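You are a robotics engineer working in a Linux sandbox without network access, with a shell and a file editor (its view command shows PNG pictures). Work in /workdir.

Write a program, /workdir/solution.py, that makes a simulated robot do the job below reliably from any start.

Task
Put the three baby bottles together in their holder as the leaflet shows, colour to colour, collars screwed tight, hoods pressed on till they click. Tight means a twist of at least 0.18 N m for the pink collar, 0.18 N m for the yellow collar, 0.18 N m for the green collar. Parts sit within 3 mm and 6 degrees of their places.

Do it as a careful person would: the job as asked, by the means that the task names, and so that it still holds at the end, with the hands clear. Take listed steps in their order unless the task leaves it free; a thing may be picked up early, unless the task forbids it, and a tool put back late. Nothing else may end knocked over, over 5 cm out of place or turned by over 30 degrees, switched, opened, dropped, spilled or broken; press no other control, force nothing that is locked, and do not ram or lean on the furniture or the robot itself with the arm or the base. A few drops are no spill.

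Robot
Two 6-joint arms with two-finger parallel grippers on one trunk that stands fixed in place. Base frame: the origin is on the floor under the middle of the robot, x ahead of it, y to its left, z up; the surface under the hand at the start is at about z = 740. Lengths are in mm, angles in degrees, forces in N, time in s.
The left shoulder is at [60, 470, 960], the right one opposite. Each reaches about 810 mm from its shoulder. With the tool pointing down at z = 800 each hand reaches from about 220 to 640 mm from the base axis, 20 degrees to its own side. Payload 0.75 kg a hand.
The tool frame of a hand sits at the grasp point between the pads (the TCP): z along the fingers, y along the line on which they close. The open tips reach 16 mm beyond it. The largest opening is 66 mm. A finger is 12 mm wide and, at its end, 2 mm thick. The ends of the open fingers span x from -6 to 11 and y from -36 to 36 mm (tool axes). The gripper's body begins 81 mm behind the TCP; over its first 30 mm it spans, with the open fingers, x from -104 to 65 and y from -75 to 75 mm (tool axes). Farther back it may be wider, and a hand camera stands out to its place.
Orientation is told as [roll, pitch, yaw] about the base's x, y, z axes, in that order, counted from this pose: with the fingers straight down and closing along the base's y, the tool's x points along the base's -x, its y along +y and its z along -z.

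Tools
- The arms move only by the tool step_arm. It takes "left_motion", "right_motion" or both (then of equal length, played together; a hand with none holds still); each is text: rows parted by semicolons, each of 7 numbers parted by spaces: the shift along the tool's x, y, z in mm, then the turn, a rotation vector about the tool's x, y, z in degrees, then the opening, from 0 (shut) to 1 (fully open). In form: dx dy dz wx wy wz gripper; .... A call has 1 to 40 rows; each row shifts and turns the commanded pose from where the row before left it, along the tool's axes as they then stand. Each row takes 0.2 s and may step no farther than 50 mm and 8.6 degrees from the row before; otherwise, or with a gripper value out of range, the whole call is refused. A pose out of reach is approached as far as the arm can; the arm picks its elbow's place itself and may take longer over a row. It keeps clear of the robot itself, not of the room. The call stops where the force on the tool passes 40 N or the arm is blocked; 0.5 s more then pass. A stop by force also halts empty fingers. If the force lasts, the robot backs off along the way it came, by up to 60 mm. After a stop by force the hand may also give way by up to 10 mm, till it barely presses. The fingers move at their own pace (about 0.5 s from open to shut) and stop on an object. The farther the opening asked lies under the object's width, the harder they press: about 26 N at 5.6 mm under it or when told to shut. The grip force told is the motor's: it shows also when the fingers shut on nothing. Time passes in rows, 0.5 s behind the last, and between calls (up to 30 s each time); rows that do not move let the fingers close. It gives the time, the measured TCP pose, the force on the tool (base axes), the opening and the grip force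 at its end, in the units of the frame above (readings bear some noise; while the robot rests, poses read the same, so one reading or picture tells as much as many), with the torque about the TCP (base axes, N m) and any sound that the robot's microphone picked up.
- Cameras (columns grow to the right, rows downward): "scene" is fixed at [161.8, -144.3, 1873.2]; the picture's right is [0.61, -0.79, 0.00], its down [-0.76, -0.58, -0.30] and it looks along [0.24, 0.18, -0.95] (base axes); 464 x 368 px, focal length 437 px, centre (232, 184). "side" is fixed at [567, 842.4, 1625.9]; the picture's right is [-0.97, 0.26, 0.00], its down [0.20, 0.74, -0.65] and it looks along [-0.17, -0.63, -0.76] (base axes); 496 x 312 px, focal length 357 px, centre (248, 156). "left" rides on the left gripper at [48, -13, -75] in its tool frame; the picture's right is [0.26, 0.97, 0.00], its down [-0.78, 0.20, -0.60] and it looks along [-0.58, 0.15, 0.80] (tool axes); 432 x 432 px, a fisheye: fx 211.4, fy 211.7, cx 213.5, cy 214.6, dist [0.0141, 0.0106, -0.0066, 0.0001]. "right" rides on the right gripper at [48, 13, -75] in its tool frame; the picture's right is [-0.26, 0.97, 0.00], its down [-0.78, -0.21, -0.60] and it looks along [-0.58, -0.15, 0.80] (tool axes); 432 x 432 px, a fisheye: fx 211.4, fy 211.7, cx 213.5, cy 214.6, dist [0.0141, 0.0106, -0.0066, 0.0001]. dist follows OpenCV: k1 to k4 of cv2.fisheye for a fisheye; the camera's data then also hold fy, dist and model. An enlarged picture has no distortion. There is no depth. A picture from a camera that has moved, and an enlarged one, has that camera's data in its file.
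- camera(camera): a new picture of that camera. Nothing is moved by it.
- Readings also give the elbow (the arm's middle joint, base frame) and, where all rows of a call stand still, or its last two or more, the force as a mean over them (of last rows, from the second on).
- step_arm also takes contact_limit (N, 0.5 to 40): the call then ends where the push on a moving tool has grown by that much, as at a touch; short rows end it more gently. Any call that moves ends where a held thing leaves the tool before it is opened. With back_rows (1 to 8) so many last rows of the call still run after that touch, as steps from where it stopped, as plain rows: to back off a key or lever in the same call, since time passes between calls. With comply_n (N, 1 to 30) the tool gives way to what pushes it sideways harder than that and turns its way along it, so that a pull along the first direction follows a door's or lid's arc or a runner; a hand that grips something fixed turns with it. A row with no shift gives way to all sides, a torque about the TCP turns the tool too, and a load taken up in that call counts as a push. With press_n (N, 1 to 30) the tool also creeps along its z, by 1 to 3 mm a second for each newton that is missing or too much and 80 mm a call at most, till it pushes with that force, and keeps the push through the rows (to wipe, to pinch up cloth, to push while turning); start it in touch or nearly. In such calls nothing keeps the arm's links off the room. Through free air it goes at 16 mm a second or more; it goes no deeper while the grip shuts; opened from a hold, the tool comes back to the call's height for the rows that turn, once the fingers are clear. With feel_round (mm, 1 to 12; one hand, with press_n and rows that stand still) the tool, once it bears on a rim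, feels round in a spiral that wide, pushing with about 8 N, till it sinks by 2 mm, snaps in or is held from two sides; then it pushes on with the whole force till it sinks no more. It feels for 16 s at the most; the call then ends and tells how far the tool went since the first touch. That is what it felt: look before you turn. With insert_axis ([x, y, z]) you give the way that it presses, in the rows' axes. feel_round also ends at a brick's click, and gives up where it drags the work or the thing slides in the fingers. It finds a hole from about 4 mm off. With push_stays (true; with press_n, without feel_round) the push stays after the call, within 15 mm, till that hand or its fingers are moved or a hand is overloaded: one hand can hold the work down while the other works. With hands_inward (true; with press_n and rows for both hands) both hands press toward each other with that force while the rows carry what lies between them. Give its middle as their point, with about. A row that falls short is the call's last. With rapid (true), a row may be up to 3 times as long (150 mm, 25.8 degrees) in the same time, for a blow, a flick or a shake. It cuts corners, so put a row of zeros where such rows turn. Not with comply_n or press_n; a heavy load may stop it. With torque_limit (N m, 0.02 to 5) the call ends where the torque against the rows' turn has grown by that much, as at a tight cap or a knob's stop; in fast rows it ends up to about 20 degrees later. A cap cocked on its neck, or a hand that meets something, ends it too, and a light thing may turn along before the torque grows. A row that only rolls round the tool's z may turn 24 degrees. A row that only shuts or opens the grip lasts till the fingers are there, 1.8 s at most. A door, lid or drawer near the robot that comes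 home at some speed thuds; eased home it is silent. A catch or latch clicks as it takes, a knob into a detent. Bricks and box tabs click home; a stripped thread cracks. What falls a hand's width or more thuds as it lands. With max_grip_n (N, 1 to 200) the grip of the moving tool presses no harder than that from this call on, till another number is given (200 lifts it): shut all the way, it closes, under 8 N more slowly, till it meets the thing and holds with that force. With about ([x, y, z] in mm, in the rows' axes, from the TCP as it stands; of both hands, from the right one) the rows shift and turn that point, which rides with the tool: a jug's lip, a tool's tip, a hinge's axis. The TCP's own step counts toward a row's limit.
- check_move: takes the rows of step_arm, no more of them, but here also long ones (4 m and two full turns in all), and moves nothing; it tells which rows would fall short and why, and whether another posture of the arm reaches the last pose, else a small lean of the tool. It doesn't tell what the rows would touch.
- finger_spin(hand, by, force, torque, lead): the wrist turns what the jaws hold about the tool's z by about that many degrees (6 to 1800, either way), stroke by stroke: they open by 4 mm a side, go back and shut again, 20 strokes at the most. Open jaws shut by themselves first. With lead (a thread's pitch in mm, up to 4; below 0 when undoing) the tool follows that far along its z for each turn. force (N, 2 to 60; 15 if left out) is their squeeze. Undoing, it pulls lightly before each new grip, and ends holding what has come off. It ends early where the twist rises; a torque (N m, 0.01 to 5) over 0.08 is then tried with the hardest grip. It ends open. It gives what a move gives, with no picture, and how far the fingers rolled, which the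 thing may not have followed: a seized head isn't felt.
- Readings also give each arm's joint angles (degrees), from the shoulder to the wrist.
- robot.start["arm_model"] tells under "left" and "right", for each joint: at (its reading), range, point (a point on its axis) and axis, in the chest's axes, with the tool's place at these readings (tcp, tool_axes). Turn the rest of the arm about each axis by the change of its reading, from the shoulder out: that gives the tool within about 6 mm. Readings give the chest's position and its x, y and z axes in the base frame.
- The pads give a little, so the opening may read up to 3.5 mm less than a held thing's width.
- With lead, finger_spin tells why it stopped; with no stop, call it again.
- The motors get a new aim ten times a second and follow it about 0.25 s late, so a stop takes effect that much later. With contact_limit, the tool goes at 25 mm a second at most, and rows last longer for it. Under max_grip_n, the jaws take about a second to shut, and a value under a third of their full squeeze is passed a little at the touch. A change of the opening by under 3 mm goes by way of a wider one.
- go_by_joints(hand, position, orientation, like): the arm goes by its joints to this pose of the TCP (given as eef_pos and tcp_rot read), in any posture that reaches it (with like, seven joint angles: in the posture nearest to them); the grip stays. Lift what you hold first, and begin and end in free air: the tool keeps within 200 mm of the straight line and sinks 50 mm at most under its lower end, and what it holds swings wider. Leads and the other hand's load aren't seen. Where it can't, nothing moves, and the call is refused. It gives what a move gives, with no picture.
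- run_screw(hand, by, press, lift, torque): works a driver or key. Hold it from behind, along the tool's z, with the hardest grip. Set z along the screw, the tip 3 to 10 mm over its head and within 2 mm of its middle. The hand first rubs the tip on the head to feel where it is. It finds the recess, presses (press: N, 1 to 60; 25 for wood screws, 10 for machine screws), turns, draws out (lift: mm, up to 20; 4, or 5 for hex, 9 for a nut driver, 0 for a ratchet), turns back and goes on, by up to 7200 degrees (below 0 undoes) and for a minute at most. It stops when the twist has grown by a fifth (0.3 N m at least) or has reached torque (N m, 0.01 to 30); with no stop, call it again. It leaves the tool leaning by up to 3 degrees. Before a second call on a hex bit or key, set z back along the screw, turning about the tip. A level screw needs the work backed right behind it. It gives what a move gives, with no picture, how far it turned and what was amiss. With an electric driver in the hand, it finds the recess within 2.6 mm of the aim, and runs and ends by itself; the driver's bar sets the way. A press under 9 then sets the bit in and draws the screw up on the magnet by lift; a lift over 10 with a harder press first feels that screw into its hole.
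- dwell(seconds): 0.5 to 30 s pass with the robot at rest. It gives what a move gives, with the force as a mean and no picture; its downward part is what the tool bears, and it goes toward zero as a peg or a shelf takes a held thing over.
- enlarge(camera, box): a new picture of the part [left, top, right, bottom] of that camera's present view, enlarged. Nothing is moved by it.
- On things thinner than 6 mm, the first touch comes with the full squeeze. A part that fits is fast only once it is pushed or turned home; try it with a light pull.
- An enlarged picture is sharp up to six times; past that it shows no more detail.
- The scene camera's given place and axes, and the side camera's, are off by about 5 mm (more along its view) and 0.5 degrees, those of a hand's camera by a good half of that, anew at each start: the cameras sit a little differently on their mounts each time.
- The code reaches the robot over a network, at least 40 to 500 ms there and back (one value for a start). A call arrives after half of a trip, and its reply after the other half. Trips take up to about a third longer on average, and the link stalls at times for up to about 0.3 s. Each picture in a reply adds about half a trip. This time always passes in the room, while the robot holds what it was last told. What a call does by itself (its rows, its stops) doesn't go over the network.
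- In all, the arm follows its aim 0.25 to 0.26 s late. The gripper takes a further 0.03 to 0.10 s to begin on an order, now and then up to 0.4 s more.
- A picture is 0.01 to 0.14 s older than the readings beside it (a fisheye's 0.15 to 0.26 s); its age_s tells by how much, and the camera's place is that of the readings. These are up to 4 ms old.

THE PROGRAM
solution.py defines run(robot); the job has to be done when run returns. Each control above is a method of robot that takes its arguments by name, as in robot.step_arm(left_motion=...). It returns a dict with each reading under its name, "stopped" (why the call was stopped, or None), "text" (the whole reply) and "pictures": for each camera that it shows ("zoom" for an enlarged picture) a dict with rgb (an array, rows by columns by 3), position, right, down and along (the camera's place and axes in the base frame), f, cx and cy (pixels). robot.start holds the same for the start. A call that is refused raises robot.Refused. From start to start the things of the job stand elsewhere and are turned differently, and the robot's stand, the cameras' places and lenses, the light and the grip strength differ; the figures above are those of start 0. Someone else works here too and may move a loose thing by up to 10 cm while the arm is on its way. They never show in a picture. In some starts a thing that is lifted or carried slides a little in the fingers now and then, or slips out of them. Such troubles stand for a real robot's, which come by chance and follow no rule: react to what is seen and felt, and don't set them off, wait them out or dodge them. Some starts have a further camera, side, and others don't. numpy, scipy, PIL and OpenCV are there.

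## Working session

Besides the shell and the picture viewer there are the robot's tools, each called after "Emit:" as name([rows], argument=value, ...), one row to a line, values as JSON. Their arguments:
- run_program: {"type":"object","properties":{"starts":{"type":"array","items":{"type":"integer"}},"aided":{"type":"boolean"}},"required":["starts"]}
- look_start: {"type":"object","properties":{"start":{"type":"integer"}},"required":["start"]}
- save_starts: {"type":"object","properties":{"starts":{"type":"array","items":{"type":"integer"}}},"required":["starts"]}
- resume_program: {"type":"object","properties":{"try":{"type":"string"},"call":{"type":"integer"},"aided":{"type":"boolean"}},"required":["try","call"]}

Start 0 reads:
t: 0.0
left_eef_pos: [298.7, 189.7, 1084.6]
left_tcp_rot: [0.6, 0.5, -0.1]
left_contact_force: [0.4, -0.3, 0.8]
left_torque: [-0.02, 0.0, -0.03]
left_width: 65.9
left_finger_force: 0.0
left_joint angles: [49.6, 2.5, 0.0, 82.4, 0.0, 96.0, 49.4]
left_elbow: [106.9, 415.0, 1256.9]
right_eef_pos: [272.3, -96.1, 1073.6]
right_tcp_rot: [-0.7, 0.3, 0.2]
right_contact_force: [0.5, 0.4, 0.3]
right_torque: [0.02, 0.0, 0.02]
right_width: 65.9
right_finger_force: 0.1
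right_joint angles: [60.5, 14.9, 0.0, 67.7, -0.1, 98.1, 60.3]
right_elbow: [127.1, -352.9, 1235.1]
chest position: [-0.1, -0.2, 960.3]
chest axes: [[1.0, 0.0004, 0.0], [-0.0004, 1.0, 0.0], [0.0, 0.0, 1.0]]
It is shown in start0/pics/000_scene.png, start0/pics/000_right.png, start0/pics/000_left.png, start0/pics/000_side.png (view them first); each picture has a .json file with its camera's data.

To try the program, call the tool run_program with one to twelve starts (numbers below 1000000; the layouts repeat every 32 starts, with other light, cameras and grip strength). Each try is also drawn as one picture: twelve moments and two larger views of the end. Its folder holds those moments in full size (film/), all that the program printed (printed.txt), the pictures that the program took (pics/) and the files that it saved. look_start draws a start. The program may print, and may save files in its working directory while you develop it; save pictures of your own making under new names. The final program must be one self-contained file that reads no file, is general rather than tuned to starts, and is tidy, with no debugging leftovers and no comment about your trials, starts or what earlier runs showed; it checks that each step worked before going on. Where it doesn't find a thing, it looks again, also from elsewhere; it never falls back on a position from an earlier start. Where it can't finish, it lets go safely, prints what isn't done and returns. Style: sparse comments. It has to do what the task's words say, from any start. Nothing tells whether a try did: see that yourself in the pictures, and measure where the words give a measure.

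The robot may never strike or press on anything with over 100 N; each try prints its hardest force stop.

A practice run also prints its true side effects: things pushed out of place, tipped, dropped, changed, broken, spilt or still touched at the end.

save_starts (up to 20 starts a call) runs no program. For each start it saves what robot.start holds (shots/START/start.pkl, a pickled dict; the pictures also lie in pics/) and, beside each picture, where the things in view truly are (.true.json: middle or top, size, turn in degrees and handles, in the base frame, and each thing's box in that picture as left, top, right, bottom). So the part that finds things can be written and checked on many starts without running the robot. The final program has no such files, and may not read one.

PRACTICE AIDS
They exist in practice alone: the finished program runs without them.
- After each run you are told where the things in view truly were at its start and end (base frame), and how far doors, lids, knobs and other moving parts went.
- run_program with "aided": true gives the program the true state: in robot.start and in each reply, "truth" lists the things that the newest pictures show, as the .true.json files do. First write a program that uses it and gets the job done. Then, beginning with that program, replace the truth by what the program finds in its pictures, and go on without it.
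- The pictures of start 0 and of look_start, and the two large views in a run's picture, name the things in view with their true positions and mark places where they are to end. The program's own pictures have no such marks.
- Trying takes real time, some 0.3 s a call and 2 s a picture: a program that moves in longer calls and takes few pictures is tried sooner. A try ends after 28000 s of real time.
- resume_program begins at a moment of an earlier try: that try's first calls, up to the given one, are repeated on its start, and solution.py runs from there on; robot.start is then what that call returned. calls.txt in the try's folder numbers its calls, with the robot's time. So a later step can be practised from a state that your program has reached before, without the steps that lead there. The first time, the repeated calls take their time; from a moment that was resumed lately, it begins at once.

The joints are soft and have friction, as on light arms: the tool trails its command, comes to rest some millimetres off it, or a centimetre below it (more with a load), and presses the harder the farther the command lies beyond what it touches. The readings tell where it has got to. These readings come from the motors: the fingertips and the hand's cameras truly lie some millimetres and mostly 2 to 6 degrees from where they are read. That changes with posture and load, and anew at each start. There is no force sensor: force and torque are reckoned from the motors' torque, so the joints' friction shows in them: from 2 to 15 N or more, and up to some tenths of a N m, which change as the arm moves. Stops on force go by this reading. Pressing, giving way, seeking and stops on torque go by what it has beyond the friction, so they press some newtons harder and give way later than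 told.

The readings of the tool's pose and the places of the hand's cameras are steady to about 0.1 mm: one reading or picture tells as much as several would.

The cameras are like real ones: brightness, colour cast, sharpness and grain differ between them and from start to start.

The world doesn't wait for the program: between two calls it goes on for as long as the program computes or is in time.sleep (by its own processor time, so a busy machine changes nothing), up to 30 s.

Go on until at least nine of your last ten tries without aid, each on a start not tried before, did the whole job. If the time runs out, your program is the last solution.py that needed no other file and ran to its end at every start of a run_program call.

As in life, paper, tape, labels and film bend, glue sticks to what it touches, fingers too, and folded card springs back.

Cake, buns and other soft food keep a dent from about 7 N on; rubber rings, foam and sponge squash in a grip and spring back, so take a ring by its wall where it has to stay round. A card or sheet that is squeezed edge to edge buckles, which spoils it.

```bash
cd /workdir; ls -laR . | head -50; cat start0/pics/*.json; nproc; free -g; python3 -c "import cv2, numpy, scipy; print(cv2.__version__, numpy.__version__, scipy.__version__)"; pip list 2>/dev/null
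```

```text
.:
total 16
drwxr-xr-x  4 agent agent 4096 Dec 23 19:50 .
drwxr-xr-x 22 root  root  4096 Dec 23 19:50 ..
drwxr-xr-x  2 agent agent 4096 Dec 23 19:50 pics
drwxr-xr-x  3 agent agent 4096 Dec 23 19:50 start0

./pics:
total 8
drwxr-xr-x 2 agent agent 4096 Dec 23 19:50 .
drwxr-xr-x 4 agent agent 4096 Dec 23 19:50 ..

./start0:
total 12
drwxr-xr-x 3 agent agent 4096 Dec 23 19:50 .
drwxr-xr-x 4 agent agent 4096 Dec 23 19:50 ..
drwxr-xr-x 2 agent agent 4096 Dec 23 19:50 pics

./start0/pics:
total 1100
drwxr-xr-x 2 agent agent   4096 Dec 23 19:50 .
drwxr-xr-x 3 agent agent   4096 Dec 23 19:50 ..
-rw-r--r-- 1 agent agent    271 Jan  1  1970 000_left.json
-rw-r--r-- 1 agent agent 295103 Jan  1  1970 000_left.png
-rw-r--r-- 1 agent agent    273 Jan  1  1970 000_right.json
-rw-r--r-- 1 agent agent 244131 Jan  1  1970 000_right.png
-rw-r--r-- 1 agent agent    195 Jan  1  1970 000_scene.json
-rw-r--r-- 1 agent agent 289552 Jan  1  1970 000_scene.png
-rw-r--r-- 1 agent agent    195 Jan  1  1970 000_side.json
-rw-r--r-- 1 agent agent 262794 Jan  1  1970 000_side.png
{"position": [251.6, 175.9, 1159.3], "right": [-0.2534, 0.9672, 0.0141], "down": [0.7823, 0.1964, 0.5911], "along": [0.569, 0.1608, -0.8065], "f": 211.4, "cx": 213.5, "cy": 214.6, "fy": 211.7, "dist": [0.0141, 0.0106, -0.0066, 0.0001], "model": "fisheye", "age_s": 0.166}{"position": [224.9, -83.0, 1148.2], "right": [0.2538, 0.9672, -0.0125], "down": [0.7797, -0.1969, 0.5945], "along": [0.5725, -0.1606, -0.804], "f": 211.4, "cx": 213.5, "cy": 214.6, "fy": 211.7, "dist": [0.0141, 0.0106, -0.0066, 0.0001], "model": "fisheye", "age_s": 0.206}{"position": [161.8, -144.3, 1873.2], "right": [0.6111, -0.7915, 0.0], "down": [-0.7552, -0.5831, -0.2994], "along": [0.237, 0.183, -0.9541], "f": 436.8, "cx": 232.0, "cy": 184.0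, "age_s": 0.054}{"position": [567.0, 842.4, 1625.9], "right": [-0.9664, 0.2571, 0.0], "down": [0.1957, 0.7355, -0.6487], "along": [-0.1668, -0.6269, -0.761], "f": 357.0, "cx": 248.0, "cy": 156.0, "age_s": 0.026}2
               total        used        free      shared  buff/cache   available
Mem:               3           0           3           0           0           3
Swap:              0           0           0
4.12.0 2.3.5 1.16.1
```

View /workdir/start0/pics/000_scene.png

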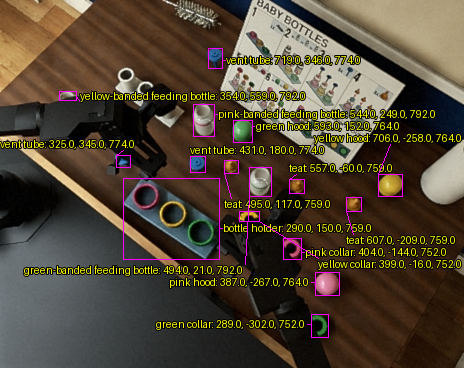

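View /workdir/start0/pics/000_right.png

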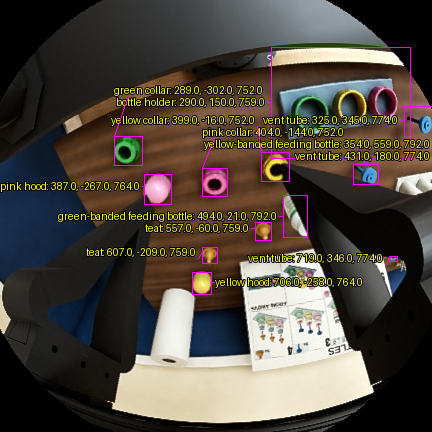

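View /workdir/start0/pics/000_left.png

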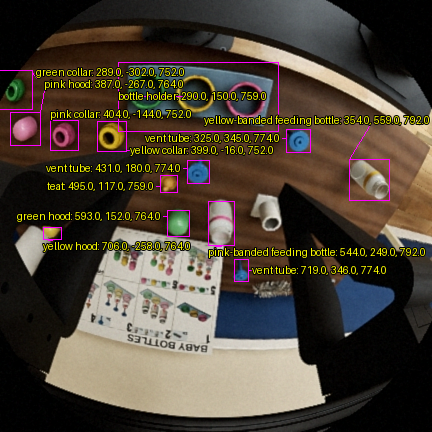

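View /workdir/start0/pics/000_side.png

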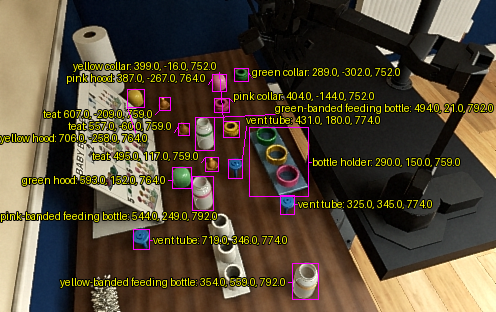

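Emit:
save_starts(starts=[0,1,2,3,4,5,6,7,8,9,10,11,12,13,14,15])

```text
shots/0: start.pkl, pics/000_scene.true.json, pics/000_right.true.json, pics/000_left.true.json, pics/000_side.true.json
shots/1: start.pkl, pics/000_scene.true.json, pics/000_right.true.json, pics/000_left.true.json, pics/000_side.true.json
shots/2: start.pkl, pics/000_scene.true.json, pics/000_right.true.json, pics/000_left.true.json, pics/000_side.true.json
shots/3: start.pkl, pics/000_scene.true.json, pics/000_right.true.json, pics/000_left.true.json, pics/000_side.true.json
shots/4: start.pkl, pics/000_scene.true.json, pics/000_right.true.json, pics/000_left.true.json, pics/000_side.true.json
shots/5: start.pkl, pics/000_scene.true.json, pics/000_right.true.json, pics/000_left.true.json, pics/000_side.true.json
shots/6: start.pkl, pics/000_scene.true.json, pics/000_right.true.json, pics/000_left.true.json, pics/000_side.true.json
shots/7: start.pkl, pics/000_scene.true.json, pics/000_right.true.json, pics/000_left.true.json, pics/000_side.true.json
shots/8: start.pkl, pics/000_scene.true.json, pics/000_right.true.json, pics/000_left.true.json, pics/000_side.true.json
shots/9: start.pkl, pics/000_scene.true.json, pics/000_right.true.json, pics/000_left.true.json, pics/000_side.true.json
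shots/10: start.pkl, pics/000_scene.true.json, pics/000_right.true.json, pics/000_left.true.json, pics/000_side.true.json
shots/11: start.pkl, pics/000_scene.true.json, pics/000_right.true.json, pics/000_left.true.json, pics/000_side.true.json
shots/12: start.pkl, pics/000_scene.true.json, pics/000_right.true.json, pics/000_left.true.json, pics/000_side.true.json
shots/13: start.pkl, pics/000_scene.true.json, pics/000_right.true.json, pics/000_left.true.json, pics/000_side.true.json
shots/14: start.pkl, pics/000_scene.true.json, pics/000_right.true.json, pics/000_left.true.json, pics/000_side.true.json
shots/15: start.pkl, pics/000_scene.true.json, pics/000_right.true.json, pics/000_left.true.json, pics/000_side.true.json
```

```bash
cd /workdir; cat > solution.py <<'E'
def run(robot):
    print({k:(v if k not in('pictures',) else list(v)) for k,v in robot.start.items()})
    print([m for m in dir(robot) if not m.startswith('_')])
    r=robot.enlarge(camera='scene', box=[220,0,430,180]); print(r['text'])
    r=robot.enlarge(camera='scene', box=[220,20,330,110])
    r=robot.enlarge(camera='scene', box=[310,50,420,160])
    r=robot.enlarge(camera='scene', box=[120,170,230,270])
    r=robot.enlarge(camera='scene', box=[180,100,290,210])
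    r=robot.enlarge(camera='scene', box=[100,40,200,140])
    r=robot.enlarge(camera='side', box=[160,100,260,220])
    r=robot.enlarge(camera='side', box=[200,60,320,200])
    r=robot.enlarge(camera='side', box=[200,200,330,310])
    r=robot.enlarge(camera='left', box=[70,220,230,370])
    print({k:(v if k not in('pictures',) else {a:{c:d for c,d in b.items() if c!='rgb'} for a,b in v.items()}) for k,v in r.items()})
E
```

```text
(no output)
```

Emit:
run_program(starts=[0], aided=true)

```text
start 0: the program ran to its end; ended at 2 s after 10 calls; force stops 0; side effects: none; picture: runs/002_start0/film.png
truly, at the start (base frame, mm): bottle holder middle [290.0, 150.0, 759.0], turned -86.0 degrees; pink-banded feeding bottle middle [544.0, 249.0, 792.0], turned 57.0 degrees; vent tube middle [719.0, 346.0, 774.0], turned 12.0 degrees; teat middle [557.0, -60.0, 759.0], turned 161.0 degrees; yellow-banded feeding bottle middle [354.0, 559.0, 792.0], turned -54.0 degrees; vent tube middle [431.0, 180.0, 774.0], turned 90.0 degrees; teat middle [495.0, 117.0, 759.0], turned 63.0 degrees; green-banded feeding bottle middle [494.0, 21.0, 792.0], turned -52.0 degrees; vent tube middle [325.0, 345.0, 774.0], turned 135.0 degrees; teat middle [607.0, -209.0, 759.0], turned -33.0 degrees; pink collar middle [404.0, -144.0, 752.0], turned -14.0 degrees; pink hood middle [387.0, -267.0, 764.0], turned 19.0 degrees; yellow collar middle [399.0, -16.0, 752.0], turned -175.0 degrees; yellow hood middle [706.0, -258.0, 764.0], turned -162.0 degrees; green collar middle [289.0, -302.0, 752.0], turned -8.0 degrees; green hood middle [593.0, 152.0, 764.0], turned -95.0 degrees
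truly, at the end (base frame, mm): bottle holder middle [290.0, 150.0, 759.0], turned -86.0 degrees; pink-banded feeding bottle middle [544.0, 249.0, 792.0], turned 57.0 degrees; vent tube middle [719.0, 346.0, 774.0], turned 12.0 degrees; teat middle [557.0, -60.0, 759.0], turned 161.0 degrees; yellow-banded feeding bottle middle [354.0, 559.0, 792.0], turned -54.0 degrees; vent tube middle [431.0, 180.0, 774.0], turned 90.0 degrees; teat middle [495.0, 117.0, 759.0], turned 63.0 degrees; green-banded feeding bottle middle [494.0, 21.0, 792.0], turned -52.0 degrees; vent tube middle [325.0, 345.0, 774.0], turned 135.0 degrees; teat middle [607.0, -209.0, 759.0], turned -33.0 degrees; pink collar middle [404.0, -144.0, 752.0], turned -14.0 degrees; pink hood middle [387.0, -267.0, 764.0], turned 19.0 degrees; yellow collar middle [399.0, -16.0, 752.0], turned -175.0 degrees; yellow hood middle [706.0, -258.0, 764.0], turned -162.0 degrees; green collar middle [289.0, -302.0, 752.0], turned -8.0 degrees; green hood middle [593.0, 152.0, 764.0], turned -95.0 degrees
290.0, 150.0, 759.0], 'size': [270.0, 96.0, 38.0], 'yaw': -86.0, 'tilt': 0, 'foot_top_z': [740.0, 778.0]}, {'name': 'pink-banded feeding bottle', 'centre': [544.0, 249.0, 792.0], 'size': [54.0, 54.0, 104.0], 'yaw': 57.0, 'tilt': 0, 'foot_top_z': [740.0, 844.0]}, {'name': 'vent tube', 'centre': [719.0, 346.0, 774.0], 'size': [39.0, 39.0, 68.0], 'yaw': 12.0, 'tilt': 0, 'foot_top_z': [740.0, 808.0]}, {'name': 'teat', 'centre': [557.0, -60.0, 759.0], 'size': [39.0, 39.0, 38.0], 'yaw': 161.0, 'tilt': 0, 'foot_top_z': [740.0, 778.0]}, {'name': 'yellow-banded feeding bottle', 'centre': [354.0, 559.0, 792.0], 'size': [54.0, 54.0, 104.0], 'yaw': -54.0, 'tilt': 0, 'foot_top_z': [740.0, 844.0]}, {'name': 'vent tube', 'centre':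 [431.0, 180.0, 774.0], 'size': [39.0, 39.0, 68.0], 'yaw': 90.0, 'tilt': 0, 'foot_top_z': [740.0, 808.0]}, {'name': 'teat', 'centre': [495.0, 117.0, 759.0], 'size': [39.0, 39.0, 38.0], 'yaw': 63.0, 'tilt': 0, 'foot_top_z': [740.0, 778.0]}, {'name': 'green-banded feeding bottle', 'centre': [494.0, 21.0, 792.0], 'size': [54.0, 54.0, 104.0], 'yaw': -52.0, 'tilt': 0, 'foot_top_z': [740.0, 844.0]}, {'name': 'vent tube', 'centre': [325.0, 345.0, 774.0], 'size': [39.0, 39.0, 68.0], 'yaw': 135.0, 'tilt': 0, 'foot_top_z': [740.0, 808.0]}, {'name': 'teat', 'centre': [607.0, -209.0, 759.0], 'size': [39.0, 39.0, 38.0], 'yaw': -33.0, 'tilt': 0, 'foot_top_z': [740.0, 778.0]}, {'name': 'pink collar', 'centre': [404.0, -144.0, 752.0], 'size': [54.0, 54.0, 25.0], 'yaw': -14.0, 'tilt': 0, 'foot_top_z': [740.0, 765.0]}, {'name': 'pink hood', 'centre': [387.0, -267.0, 764.0], 'size': [53.0, 53.0, 49.0], 'yaw': 19.0, 'tilt': 0, 'foot_top_z': [740.0, 789.0]}, {'name': 'yellow collar', 'centre': [399.0, -16.0, 752.0], 'size': [54.0, 54.0, 25.0], 'yaw': -175.0, 'tilt': 0, 'foot_top_z': [740.0, 765.0]}, {'name': 'yellow hood', 'centre': [706.0, -258.0, 764.0], 'size': [53.0, 53.0, 49.0], 'yaw': -162.0, 'tilt': 0, 'foot_top_z': [740.0, 789.0]}, {'name': 'green collar', 'centre': [289.0, -302.0, 752.0], 'size': [54.0, 54.0, 25.0], 'yaw': -8.0, 'tilt': 0, 'foot_top_z': [740.0, 765.0]}, {'name': 'green hood', 'centre': [593.0, 152.0, 764.0], 'size': [53.0, 53.0, 49.0], 'yaw': -95.0, 'tilt': 0, 'foot_top_z': [740.0, 789.0]}], 'pictures': {'zoom': {'position': array([ 251.6,  175.9, 1159.3]), 'right': array([-0.2531,  0.9673,  0.0141]), 'down': array([0.7824, 0.1961, 0.591 ]), 'along': array([ 0.569 ,  0.1606, -0.8065]), 'f': 388.5, 'cx': 395.0, 'cy': -2.9, 'age_s': 0.174}}}
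```

```bash
cd /workdir; ls -R runs/002_start0 shots/0; head -c 5000 runs/002_start0/printed.txt; cat runs/002_start0/calls.txt; cat shots/0/pics/000_scene.true.json
```

```text
runs/002_start0:
calls.txt
film
film.png
pics
printed.txt
solution.py

runs/002_start0/film:
00_0s.png
01_0s.png
02_0s.png
03_0s.png
04_0s.png
05_0s.png
06_2s.png
07_2s.png
08_2s.png
09_2s.png
10_2s.png
11_2s.png

runs/002_start0/pics:
000_left.json
000_left.png
000_right.json
000_right.png
000_scene.json
000_scene.png
000_side.json
000_side.png
001_zoom.json
001_zoom.png
002_zoom.json
002_zoom.png
003_zoom.json
003_zoom.png
004_zoom.json
004_zoom.png
005_zoom.json
005_zoom.png
006_zoom.json
006_zoom.png
007_zoom.json
007_zoom.png
008_zoom.json
008_zoom.png
009_zoom.json
009_zoom.png
010_zoom.json
010_zoom.png

shots/0:
pics
start.pkl

shots/0/pics:
000_left.json
000_left.png
000_left.true.json
000_right.json
000_right.png
000_right.true.json
000_scene.json
000_scene.png
000_scene.true.json
000_side.json
000_side.png
000_side.true.json
{'stopped': None, 'text': 't: 0.0\nleft_eef_pos: [298.7, 189.7, 1084.6]\nleft_tcp_rot: [0.6, 0.5, -0.1]\nleft_contact_force: [0.4, -0.3, 0.8]\nleft_torque: [-0.02, 0.0, -0.03]\nleft_width: 65.9\nleft_finger_force: 0.0\nleft_joint angles: [49.6, 2.5, 0.0, 82.4, 0.0, 96.0, 49.4]\nleft_elbow: [106.9, 415.0, 1256.9]\nright_eef_pos: [272.3, -96.1, 1073.6]\nright_tcp_rot: [-0.7, 0.3, 0.2]\nright_contact_force: [0.5, 0.4, 0.3]\nright_torque: [0.02, 0.0, 0.02]\nright_width: 65.9\nright_finger_force: 0.1\nright_joint angles: [60.5, 14.9, 0.0, 67.7, -0.1, 98.1, 60.3]\nright_elbow: [127.1, -352.9, 1235.1]\nchest position: [-0.1, -0.2, 960.3]\nchest axes: [[1.0, 0.0004, 0.0], [-0.0004, 1.0, 0.0], [0.0, 0.0, 1.0]]', 't': 0.0, 'left_eef_pos': [298.7, 189.7, 1084.6], 'left_tcp_rot':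 [0.6, 0.5, -0.1], 'left_contact_force': [0.4, -0.3, 0.8], 'left_torque': [-0.02, 0.0, -0.03], 'left_width': 65.9, 'left_finger_force': 0.0, 'left_joint angles': [49.6, 2.5, 0.0, 82.4, 0.0, 96.0, 49.4], 'left_elbow': [106.9, 415.0, 1256.9], 'right_eef_pos': [272.3, -96.1, 1073.6], 'right_tcp_rot': [-0.7, 0.3, 0.2], 'right_contact_force': [0.5, 0.4, 0.3], 'right_torque': [0.02, 0.0, 0.02], 'right_width': 65.9, 'right_finger_force': 0.1, 'right_joint angles': [60.5, 14.9, 0.0, 67.7, -0.1, 98.1, 60.3], 'right_elbow': [127.1, -352.9, 1235.1], 'chest position': [-0.1, -0.2, 960.3], 'chest axes': [[1.0, 0.0004, 0.0], [-0.0004, 1.0, 0.0], [0.0, 0.0, 1.0]], 'truth': [{'name': 'bottle holder', 'centre': [290.0, 150.0, 759.0], 'size': [270.0, 96.0, 38.0], 'yaw': -86.0, 'tilt': 0, 'foot_top_z': [740.0, 778.0]}, {'name': 'pink-banded feeding bottle', 'centre': [544.0, 249.0, 792.0], 'size': [54.0, 54.0, 104.0], 'yaw': 57.0, 'tilt': 0, 'foot_top_z': [740.0, 844.0]}, {'name': 'vent tube', 'centre': [719.0, 346.0, 774.0], 'size': [39.0, 39.0, 68.0], 'yaw': 12.0, 'tilt': 0, 'foot_top_z': [740.0, 808.0]}, {'name': 'teat', 'centre': [557.0, -60.0, 759.0], 'size': [39.0, 39.0, 38.0], 'yaw': 161.0, 'tilt': 0, 'foot_top_z': [740.0, 778.0]}, {'name': 'yellow-banded feeding bottle', 'centre': [354.0, 559.0, 792.0], 'size': [54.0, 54.0, 104.0], 'yaw': -54.0, 'tilt': 0, 'foot_top_z': [740.0, 844.0]}, {'name': 'vent tube', 'centre': [431.0, 180.0, 774.0], 'size': [39.0, 39.0, 68.0], 'yaw': 90.0, 'tilt': 0, 'foot_top_z': [740.0, 808.0]}, {'name': 'teat', 'centre': [495.0, 117.0, 759.0], 'size': [39.0, 39.0, 38.0], 'yaw': 63.0, 'tilt': 0, 'foot_top_z': [740.0, 778.0]}, {'name': 'green-banded feeding bottle', 'centre': [494.0, 21.0, 792.0], 'size': [54.0, 54.0, 104.0], 'yaw': -52.0, 'tilt': 0, 'foot_top_z':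 [740.0, 844.0]}, {'name': 'vent tube', 'centre': [325.0, 345.0, 774.0], 'size': [39.0, 39.0, 68.0], 'yaw': 135.0, 'tilt': 0, 'foot_top_z': [740.0, 808.0]}, {'name': 'teat', 'centre': [607.0, -209.0, 759.0], 'size': [39.0, 39.0, 38.0], 'yaw': -33.0, 'tilt': 0, 'foot_top_z': [740.0, 778.0]}, {'name': 'pink collar', 'centre': [404.0, -144.0, 752.0], 'size': [54.0, 54.0, 25.0], 'yaw': -14.0, 'tilt': 0, 'foot_top_z': [740.0, 765.0]}, {'name': 'pink hood', 'centre': [387.0, -267.0, 764.0], 'size': [53.0, 53.0, 49.0], 'yaw': 19.0, 'tilt': 0, 'foot_top_z': [740.0, 789.0]}, {'name': 'yellow collar', 'centre': [399.0, -16.0, 752.0], 'size': [54.0, 54.0, 25.0], 'yaw': -175.0, 'tilt': 0, 'foot_top_z': [740.0, 765.0]}, {'name': 'yellow hood', 'centre': [706.0, -258.0, 764.0], 'size': [53.0, 53.0, 49.0], 'yaw': -162.0, 'tilt': 0, 'foot_top_z': [740.0, 789.0]}, {'name': 'green collar', 'centre': [289.0, -302.0, 752.0], 'size': [54.0, 54.0, 25.0], 'yaw': -8.0, 'tilt': 0, 'foot_top_z': [740.0, 765.0]}, {'name': 'green hood', 'centre': [593.0, 152.0, 764.0], 'size': [53.0, 53.0, 49.0], 'yaw': -95.0, 'tilt': 0, 'foot_top_z': [740.0, 789.0]}], 'pictures': ['scene', 'right', 'left', 'side'], 'arm_model': {'left': {'at': [49.59, 2.46, 0.0, 82.35, 0.01, 96.04, 49.41], 'range': [[-175.0, 175.0], [-104.0, 70.0], [0.0, 0.0], [2.0, 178.0], [-175.0, 175.0], [-105.0, 126.0], [-175.0, 175.0]], 'point': [[60.0, 470.0, -48.0], [60.0, 470.0, 0.0], [60.0, 470.0, 0.0], [106.9, 414.9, 297.2], [236.0, 263.2, 315.2], [300.6, 187.4, 324.3], [299.6, 188.6, 219.5]], 'axis': [[0.0, 0.0, -1.0], [0.7614, 0.6482, 0.0], [0.0, 0.0, 0.0], [0.7614, 0.6482, 0.0], [-0.6456, 0.7583, -0.0903], [0.7614, 0.6482, -0.0001], [0.0098, -0.0113, 0.9999]], 'slides': [False, False, False, False, False, False, False], 'tcp': [298.7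, 189.7, 124.5], 'tool_axes': [[-1.0, 0.0024, 0.009], [0.0025, 0.9999, 0.0113], [-0.009, 0.0113, -0.9999]]}, 'right': {'at': [60.45, 14.93, 0.0, 67.67, -0.07, 98.13, 60.26], 'range': [[-175.0, 175.0], [-104.0, 70.0], [0.0, 0.0], [2.0, 178.0], [-175.0, 175.0], [-105.0, 126.0], [-175.0, 175.0]], 'point': [[60.0, -470.0, -48.1], [60.0, -470.0, 0.0], [60.0, -470.0, 0.0], [126.5, -352.7, 274.5], [224.3, -180.2, 300.3], [273.2, -93.9, 313.2], [272.6, -95.1, 208.4]], 'axis': [[0.0, 0.0, 1.0], [-0.87, 0.4931, 0.0], [0.0, 0.0, 0.0], [-0.87, 0.4931, 0.0], [0.489, 0.8627, 0.1288], [-0.8699, 0.4933, -0.0012], [-0.00531 0.1 s enlarge
2 0.2 s enlarge
3 0.4 s enlarge
4 0.5 s enlarge
5 0.7 s enlarge
6 0.8 s enlarge
7 0.9 s enlarge
8 1.1 s enlarge
9 1.3 s enlarge
10 1.4 s enlarge
{"time_s": 0.0, "things": [{"name": "bottle holder", "centre": [290.0, 150.0, 759.0], "size": [270.0, 96.0, 38.0], "yaw": -86.0, "tilt": 0, "foot_top_z": [740.0, 778.0], "box": [123, 178, 219, 259]}, {"name": "pink-banded feeding bottle", "centre": [544.0, 249.0, 792.0], "size": [54.0, 54.0, 104.0], "yaw": 57.0, "tilt": 0, "foot_top_z": [740.0, 844.0], "box": [193, 104, 214, 136]}, {"name": "vent tube", "centre": [719.0, 346.0, 774.0], "size": [39.0, 39.0, 68.0], "yaw": 12.0, "tilt": 0, "foot_top_z": [740.0, 808.0], "box": [208, 48, 222, 68]}, {"name": "teat", "centre": [557.0, -60.0, 759.0], "size": [39.0, 39.0, 38.0], "yaw": 161.0, "tilt": 0, "foot_top_z": [740.0, 778.0], "box": [289, 179, 304, 193]}, {"name": "yellow-banded feeding bottle", "centre": [354.0, 559.0, 792.0], "size": [54.0, 54.0, 104.0], "yaw": -54.0, "tilt": 0, "foot_top_z": [740.0, 844.0], "box": [59, 91, 76, 100]}, {"name": "vent tube", "centre": [431.0, 180.0, 774.0], "size": [39.0, 39.0, 68.0], "yaw": 90.0, "tilt": 0, "foot_top_z": [740.0,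 808.0], "box": [190, 156, 205, 172]}, {"name": "teat", "centre": [495.0, 117.0, 759.0], "size": [39.0, 39.0, 38.0], "yaw": 63.0, "tilt": 0, "foot_top_z": [740.0, 778.0], "box": [224, 160, 238, 173]}, {"name": "green-banded feeding bottle", "centre": [494.0, 21.0, 792.0], "size": [54.0, 54.0, 104.0], "yaw": -52.0, "tilt": 0, "foot_top_z": [740.0, 844.0], "box": [249, 167, 271, 196]}, {"name": "vent tube", "centre": [325.0, 345.0, 774.0], "size": [39.0, 39.0, 68.0], "yaw": 135.0, "tilt": 0, "foot_top_z": [740.0, 808.0], "box": [116, 155, 130, 167]}, {"name": "teat", "centre": [607.0, -209.0, 759.0], "size": [39.0, 39.0, 38.0], "yaw": -33.0, "tilt": 0, "foot_top_z": [740.0, 778.0], "box": [346, 197, 361, 211]}, {"name": "pink collar", "centre": [404.0, -144.0, 752.0], "size": [54.0, 54.0, 25.0], "yaw": -14.0, "tilt": 0, "foot_top_z": [740.0, 765.0], "box": [283, 238, 301, 259]}, {"name": "pink hood", "centre": [387.0, -267.0, 764.0], "size": [53.0, 53.0, 49.0], "yaw": 19.0, "tilt": 0, "foot_top_z": [740.0, 789.0], "box": [315, 272, 339, 295]}, {"name": "yellow collar", "centre": [399.0, -16.0, 752.0], "size": [54.0, 54.0, 25.0], "yaw": -175.0, "tilt": 0, "foot_top_z": [740.0, 765.0], "box": [239, 211, 259, 221]}, {"name": "yellow hood", "centre": [706.0, -258.0, 764.0], "size": [53.0, 53.0, 49.0], "yaw": -162.0, "tilt": 0, "foot_top_z": [740.0, 789.0], "box": [378, 174, 402, 196]}, {"name": "green collar", "centre": [289.0, -302.0, 752.0], "size": [54.0, 54.0, 25.0], "yaw": -8.0, "tilt": 0, "foot_top_z": [740.0, 765.0], "box": [311, 314, 328, 337]}, {"name": "green hood", "centre": [593.0, 152.0, 764.0], "size": [53.0, 53.0, 49.0], "yaw": -95.0, "tilt": 0, "foot_top_z": [740.0, 789.0], "box": [233, 120, 252, 142]}]}
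```

View /workdir/runs/002_start0/pics/001_zoom.png

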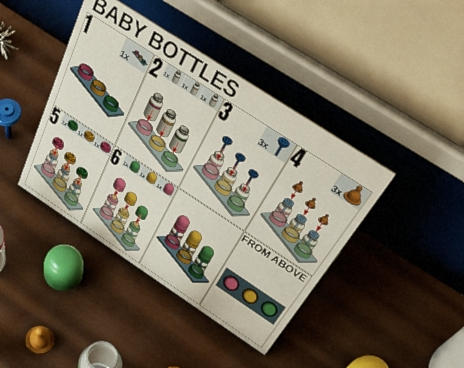

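View /workdir/runs/002_start0/pics/002_zoom.png

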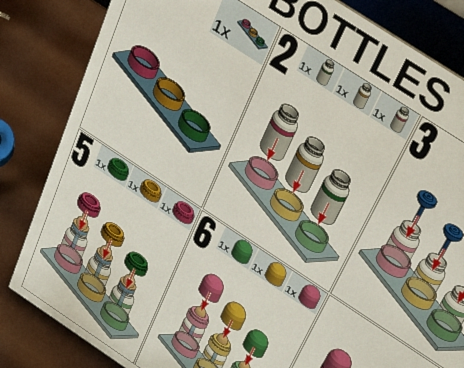

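View /workdir/runs/002_start0/pics/003_zoom.png

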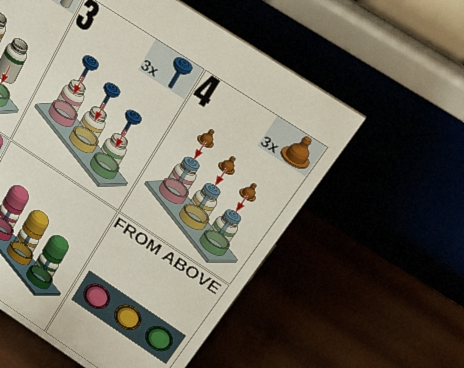

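View /workdir/runs/002_start0/pics/004_zoom.png

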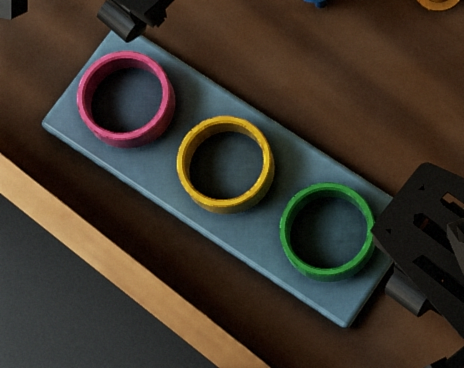

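View /workdir/runs/002_start0/pics/007_zoom.png

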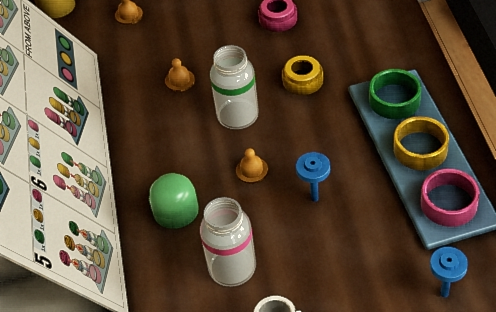

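View /workdir/runs/002_start0/pics/008_zoom.png

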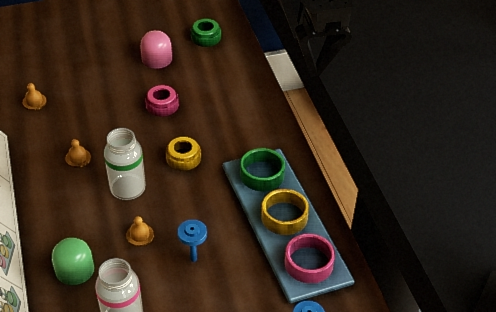

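View /workdir/runs/002_start0/pics/009_zoom.png

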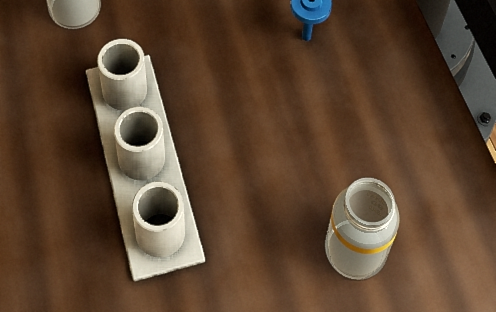

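```bash
cd /workdir; tail -c +5000 runs/002_start0/printed.txt | head -c 2500; cat runs/002_start0/pics/00[1-4]_zoom.json
```

```text
3, -0.0117, -0.9999]], 'slides': [False, False, False, False, False, False, False], 'tcp': [272.2, -96.2, 113.5], 'tool_axes': [[-1.0, -0.0023, 0.0045], [-0.0024, 0.9999, -0.0117], [-0.0045, -0.0117, -0.9999]]}}}
['Refused', 'start']
2.04 times; it has an f, cx and cy of its own
{'stopped': None, 'text': '1.84 times; it has an f, cx and cy of its own', '1.84 times; it has an f, cx and cy of its own': '', 'truth': [{'name': 'bottle holder', 'centre': [290.0, 150.0, 759.0], 'size': [270.0, 96.0, 38.0], 'yaw': -86.0, 'tilt': 0, 'foot_top_z': [740.0, 778.0]}, {'name': 'pink-banded feeding bottle', 'centre': [544.0, 249.0, 792.0], 'size': [54.0, 54.0, 104.0], 'yaw': 57.0, 'tilt': 0, 'foot_top_z': [740.0, 844.0]}, {'name': 'vent tube', 'centre': [719.0, 346.0, 774.0], 'size': [39.0, 39.0, 68.0], 'yaw': 12.0, 'tilt': 0, 'foot_top_z': [740.0, 808.0]}, {'name': 'teat', 'centre': [557.0, -60.0, 759.0], 'size': [39.0, 39.0, 38.0], 'yaw': 161.0, 'tilt': 0, 'foot_top_z': [740.0, 778.0]}, {'name': 'yellow-banded feeding bottle', 'centre': [354.0, 559.0, 792.0], 'size': [54.0, 54.0, 104.0], 'yaw': -54.0, 'tilt': 0, 'foot_top_z': [740.0, 844.0]}, {'name': 'vent tube', 'centre': [431.0, 180.0, 774.0], 'size': [39.0, 39.0, 68.0], 'yaw': 90.0, 'tilt': 0, 'foot_top_z': [740.0, 808.0]}, {'name': 'teat', 'centre': [495.0, 117.0, 759.0], 'size': [39.0, 39.0, 38.0], 'yaw': 63.0, 'tilt': 0, 'foot_top_z': [740.0, 778.0]}, {'name': 'green-banded feeding bottle', 'centre': [494.0, 21.0, 792.0], 'size': [54.0, 54.0, 104.0], 'yaw': -52.0, 'tilt': 0, 'foot_top_z': [740.0, 844.0]}, {'name': 'vent tube', 'centre': [325.0, 345.0, 774.0], 'size': [39.0, 39.0, 68.0], 'yaw':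 135.0, 'tilt': 0, 'foot_top_z': [740.0, 808.0]}, {'name': 'teat', 'centre': [607.0, -209.0, 759.0], 'size': [39.0, 39.0, 38.0], 'yaw': -33.0, 'tilt': 0, 'foot_top_z': [740.0, 778.0]}, {'name': 'pink collar', 'centre': [404.0, -144.0, 752.0], 'size': [54.0, 54.0, 25.0], 'yaw': -14.0, 'tilt': 0, 'foot_top_z': [740.0, 765.0]}, {'name': 'pink hood', 'centre': [387.0, -267.0, 764.0], 'size': [53.0, 53.0, 49.0], 'yaw': 19.0, 'tilt': 0, 'foot_top_z': [740.0, 789.0]}, {'name': 'yellow collar', 'centre': [399.0, -16.0, 752.0], 'size': [54.0, 54.0, 25.0], 'yaw': -175.0, 'tilt': 0, 'foot_top_z': [740.0, 765.0]}, {'name': 'yellow hood', 'centre': [706.0, -258.0, 764.0], 'size': [53.0, 53.0, 49.0], 'yaw': -162.0, 'tilt': 0, 'foot_top_z': [740.0, 789.0]}, {'name': 'green collar', 'centre': [289.0, -302.0, 752.0], 'size': [54.0, 54.0, 2{"position": [161.8, -144.3, 1873.2], "right": [0.6111, -0.7915, 0.0], "down": [-0.7552, -0.5831, -0.2994], "along": [0.237, 0.183, -0.9541], "f": 893.0, "cx": 41.9, "cy": 376.2, "age_s": 0.023}{"position": [161.8, -144.3, 1873.2], "right": [0.6111, -0.7915, 0.0], "down": [-0.7552, -0.5831, -0.2994], "along": [0.237, 0.183, -0.9541], "f": 1786.0, "cx": 56.2, "cy": 670.6, "age_s": 0.04}{"position": [161.8, -144.3, 1873.2], "right": [0.6111, -0.7915, 0.0], "down": [-0.7552, -0.5831, -0.2994], "along": [0.237, 0.183, -0.9541], "f": 1461.3, "cx": -212.9, "cy": 448.3, "age_s": 0.046}{"position": [161.8, -144.3, 1873.2], "right": [0.6111, -0.7915, 0.0], "down": [-0.7552, -0.5831, -0.2994], "along": [0.237, 0.183, -0.9541], "f": 1607.4, "cx": 441.8, "cy": 51.5, "age_s": 0.029}
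```

```bash
cd /workdir; cat > /tmp/m.py <<'E'
import pickle,cv2,numpy as np,json,sys
ims=[]
for s in range(16):
    d=pickle.load(open(f'shots/{s}/start.pkl','rb'))
    im=d['pictures']['scene']['rgb'][...,::-1].copy()
    cv2.putText(im,str(s),(5,25),0,0.8,(0,255,255),2)
    ims.append(cv2.resize(im,(464,368)))
    print(s,list(d['pictures']),d['pictures']['scene']['rgb'].shape,d['pictures']['scene']['position'],d['pictures']['scene']['f'],d['left_eef_pos'],d['right_eef_pos'],d['chest position'], d['pictures']['left']['rgb'].shape, d['pictures']['left']['f'])
for k in range(2):
    cv2.imwrite(f'/tmp/m{k}.png',np.vstack([np.hstack(ims[k*8+i*4:k*8+i*4+4]) for i in range(2)]))
E
python3 /tmp/m.py
```

```text
0 ['scene', 'right', 'left', 'side'] (368, 464, 3) [ 161.8 -144.3 1873.2] 436.8 [298.7, 189.7, 1084.6] [272.3, -96.1, 1073.6] [-0.1, -0.2, 960.3] (432, 432, 3) 211.4
1 ['scene', 'right', 'left', 'side'] (368, 464, 3) [ 185.1  145.2 1856.1] 397.0 [388.1, 151.8, 954.0] [319.7, -150.2, 1016.4] [0.0, 0.3, 960.1] (432, 432, 3) 211.4
2 ['scene', 'right', 'left', 'side'] (368, 464, 3) [ 517.6  207.4 1933.6] 321.5 [329.0, 126.3, 984.7] [362.7, -205.0, 993.9] [-0.0, -0.2, 960.0] (432, 432, 3) 211.4
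3 ['scene', 'right', 'left', 'side'] (368, 464, 3) [ 124.7  349.8 1846.9] 380.6 [387.9, 310.9, 1049.8] [350.3, -37.2, 990.1] [0.1, 0.1, 960.0] (432, 432, 3) 211.4
4 ['scene', 'right', 'left', 'side'] (368, 464, 3) [ 270.2  282.1 1898.1] 464.0 [325.9, 136.1, 1059.8] [333.6, -112.6, 992.5] [0.0, 0.1, 960.1] (432, 432, 3) 211.4
5 ['scene', 'right', 'left', 'side'] (368, 464, 3) [ 164.6  391.2 1833.9] 434.7 [329.6, 125.6, 1022.0] [336.8, -105.2, 1012.6] [0.1, 0.2, 960.0] (432, 432, 3) 211.4
6 ['scene', 'right', 'left', 'side'] (368, 464, 3) [ 489.2  212.4 2241. ] 388.0 [326.3, 134.2, 992.4] [376.9, -177.0, 989.2] [0.0, 0.1, 959.9] (432, 432, 3) 211.4
7 ['scene', 'right', 'left', 'side'] (368, 464, 3) [ 254.1  176.5 1882.5] 413.3 [369.8, 194.1, 1017.3] [327.4, -131.2, 1035.4] [0.0, 0.0, 959.8] (432, 432, 3) 211.4
8 ['scene', 'right', 'left', 'side'] (368, 464, 3) [ 456.2  217.9 1871.1] 278.7 [332.4, 120.3, 1042.3] [373.1, -186.7, 992.6] [0.0, -0.1, 960.0] (432, 432, 3) 211.4
9 ['scene', 'right', 'left', 'side'] (368, 464, 3) [ 217.7  218.3 1874.5] 412.8 [355.8, 218.7, 1056.0] [331.5, -119.7, 998.1] [-0.1, -0.1, 959.9] (432, 432, 3) 211.4
10 ['scene', 'right', 'left', 'side'] (368, 464, 3) [ 258.9  174.3 1830.3] 444.0 [357.2, 216.9, 1066.3] [340.8, -88.8, 973.8] [-0.0, 0.1, 960.1] (432, 432, 3) 211.4
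11 ['scene', 'right', 'left', 'side'] (368, 464, 3) [ -84.6  193.5 2189.6] 505.5 [347.3, 59.8, 1003.5] [388.5, -248.0, 976.7] [-0.1, 0.1, 959.9] (432, 432, 3) 211.4
12 ['scene', 'right', 'left', 'side'] (368, 464, 3) [   5.   519.2 2173. ] 505.5 [371.4, 189.2, 1028.8] [341.1, -88.3, 1011.2] [-0.0, -0.0, 959.9] (432, 432, 3) 211.4
13 ['scene', 'right', 'left', 'side'] (368, 464, 3) [ 168.7  182.2 1880.2] 462.4 [323.0, 142.6, 1003.6] [317.5, -153.5, 1032.2] [0.1, 0.0, 960.1] (432, 432, 3) 211.4
14 ['scene', 'right', 'left', 'side'] (368, 464, 3) [-1.1000e+00  4.0270e+02  2.1672e+03] 505.5 [360.1, 211.0, 1035.5] [329.3, -126.7, 1043.5] [-0.0, 0.1, 960.0] (432, 432, 3) 211.4
15 ['scene', 'right', 'left', 'side'] (368, 464, 3) [ 215.3  215.7 1842.7] 416.6 [281.9, 61.7, 1056.0] [371.2, -191.4, 1032.4] [0.1, -0.0, 960.2] (432, 432, 3) 211.4
```

View /tmp/m0.png

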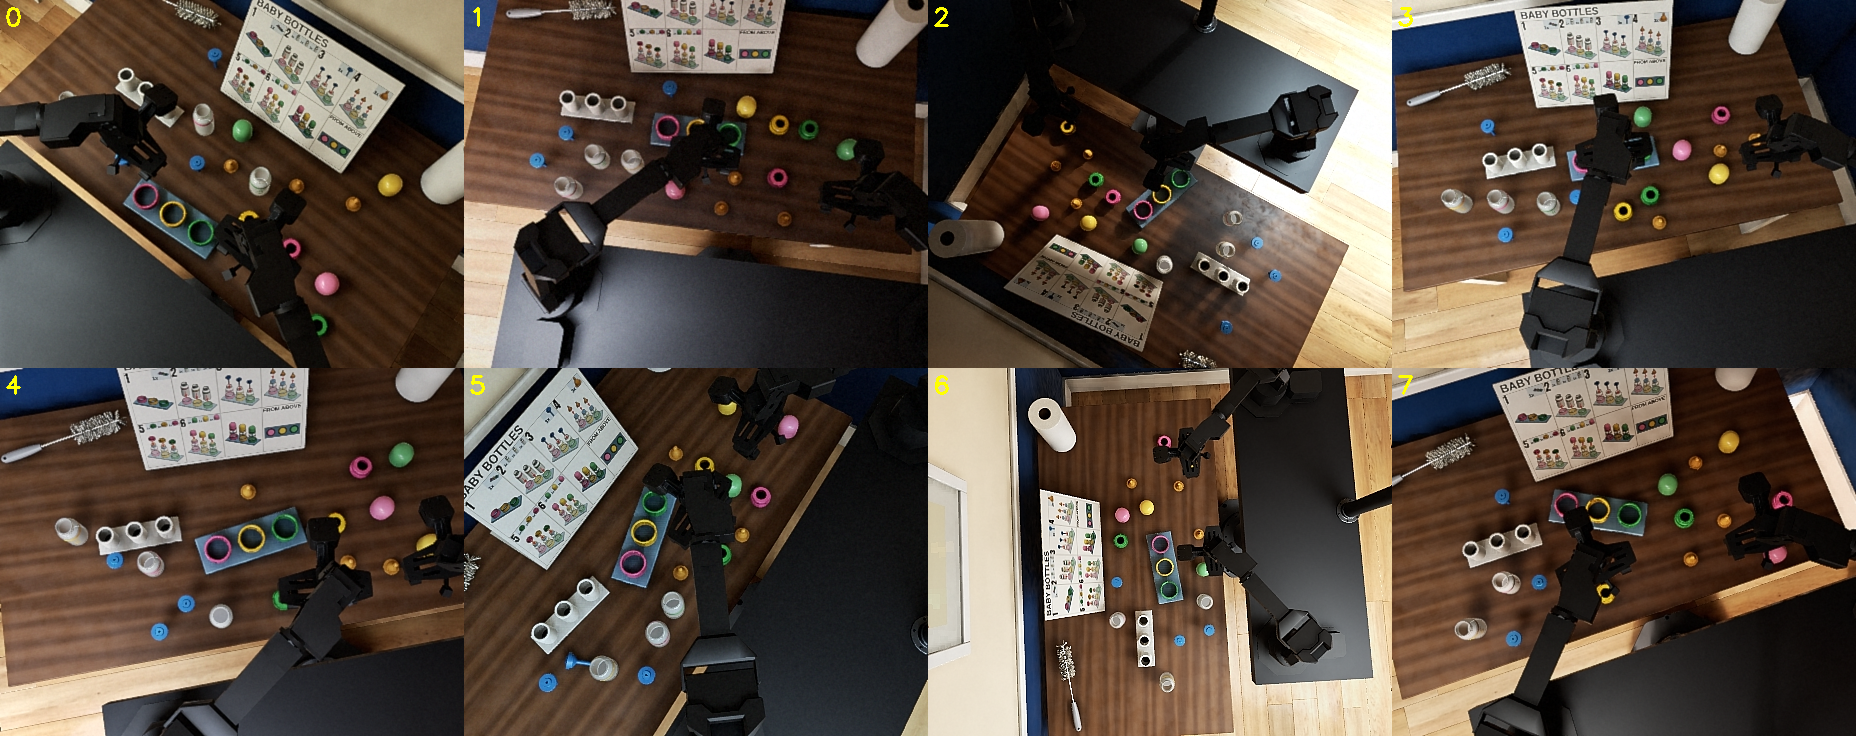

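View /tmp/m1.png

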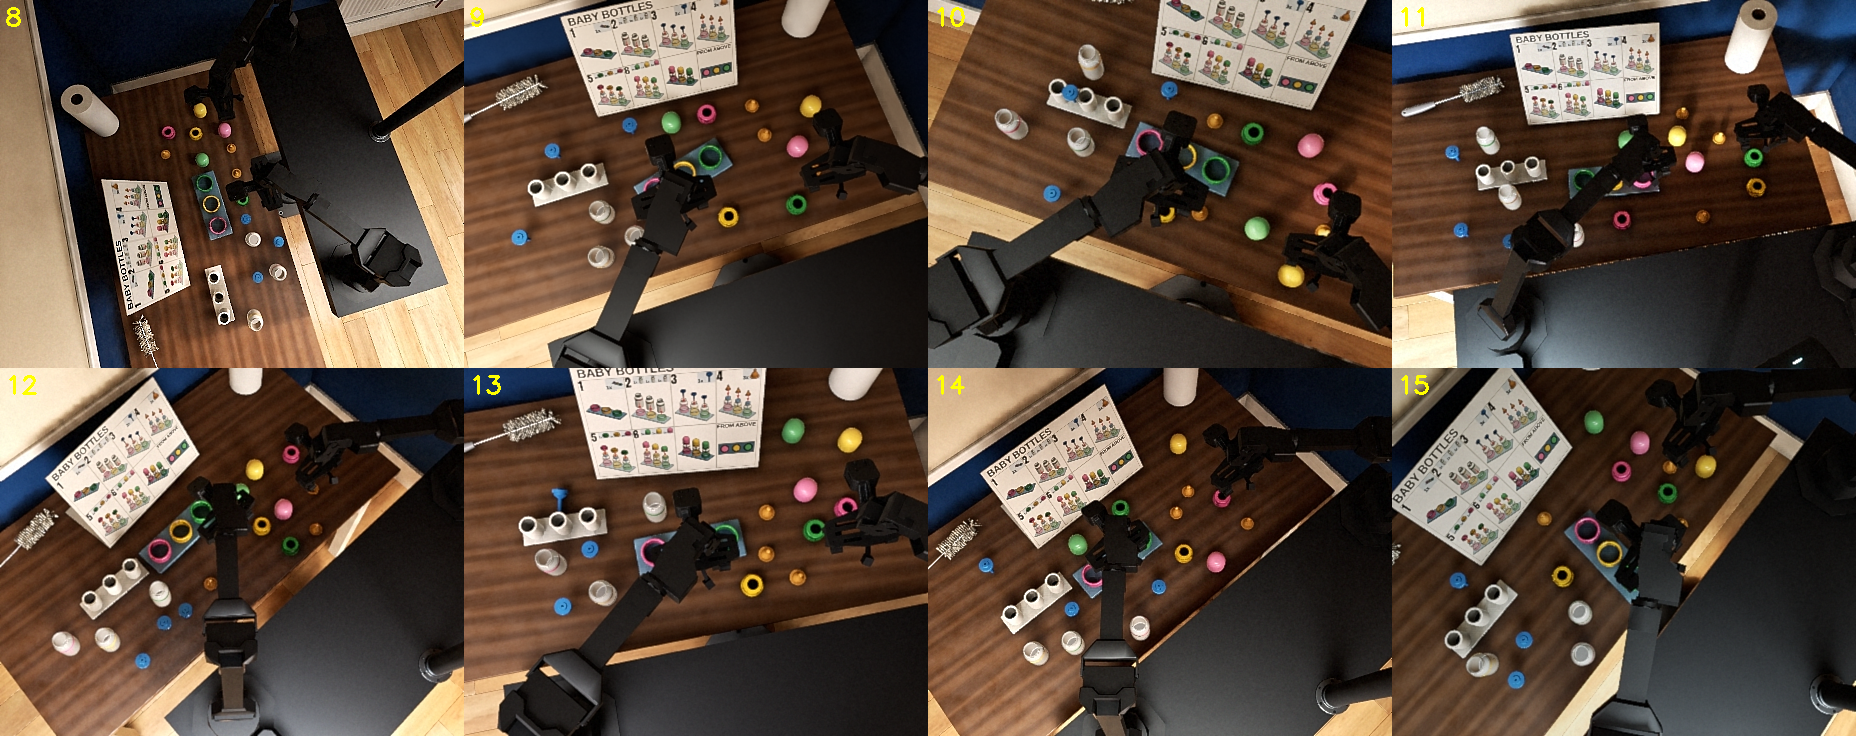

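Emit:
save_starts(starts=[32,33,34,35,36,37,38,39,40,41,42,43,44,45,46,47])

```text
shots/32: start.pkl, pics/000_scene.true.json, pics/000_right.true.json, pics/000_left.true.json, pics/000_side.true.json
shots/33: start.pkl, pics/000_scene.true.json, pics/000_right.true.json, pics/000_left.true.json, pics/000_side.true.json
shots/34: start.pkl, pics/000_scene.true.json, pics/000_right.true.json, pics/000_left.true.json, pics/000_side.true.json
shots/35: start.pkl, pics/000_scene.true.json, pics/000_right.true.json, pics/000_left.true.json, pics/000_side.true.json
shots/36: start.pkl, pics/000_scene.true.json, pics/000_right.true.json, pics/000_left.true.json, pics/000_side.true.json
shots/37: start.pkl, pics/000_scene.true.json, pics/000_right.true.json, pics/000_left.true.json, pics/000_side.true.json
shots/38: start.pkl, pics/000_scene.true.json, pics/000_right.true.json, pics/000_left.true.json, pics/000_side.true.json
shots/39: start.pkl, pics/000_scene.true.json, pics/000_right.true.json, pics/000_left.true.json, pics/000_side.true.json
shots/40: start.pkl, pics/000_scene.true.json, pics/000_right.true.json, pics/000_left.true.json, pics/000_side.true.json
shots/41: start.pkl, pics/000_scene.true.json, pics/000_right.true.json, pics/000_left.true.json, pics/000_side.true.json
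shots/42: start.pkl, pics/000_scene.true.json, pics/000_right.true.json, pics/000_left.true.json, pics/000_side.true.json
shots/43: start.pkl, pics/000_scene.true.json, pics/000_right.true.json, pics/000_left.true.json, pics/000_side.true.json
shots/44: start.pkl, pics/000_scene.true.json, pics/000_right.true.json, pics/000_left.true.json, pics/000_side.true.json
shots/45: start.pkl, pics/000_scene.true.json, pics/000_right.true.json, pics/000_left.true.json, pics/000_side.true.json
shots/46: start.pkl, pics/000_scene.true.json, pics/000_right.true.json, pics/000_left.true.json, pics/000_side.true.json
shots/47: start.pkl, pics/000_scene.true.json, pics/000_right.true.json, pics/000_left.true.json, pics/000_side.true.json
```

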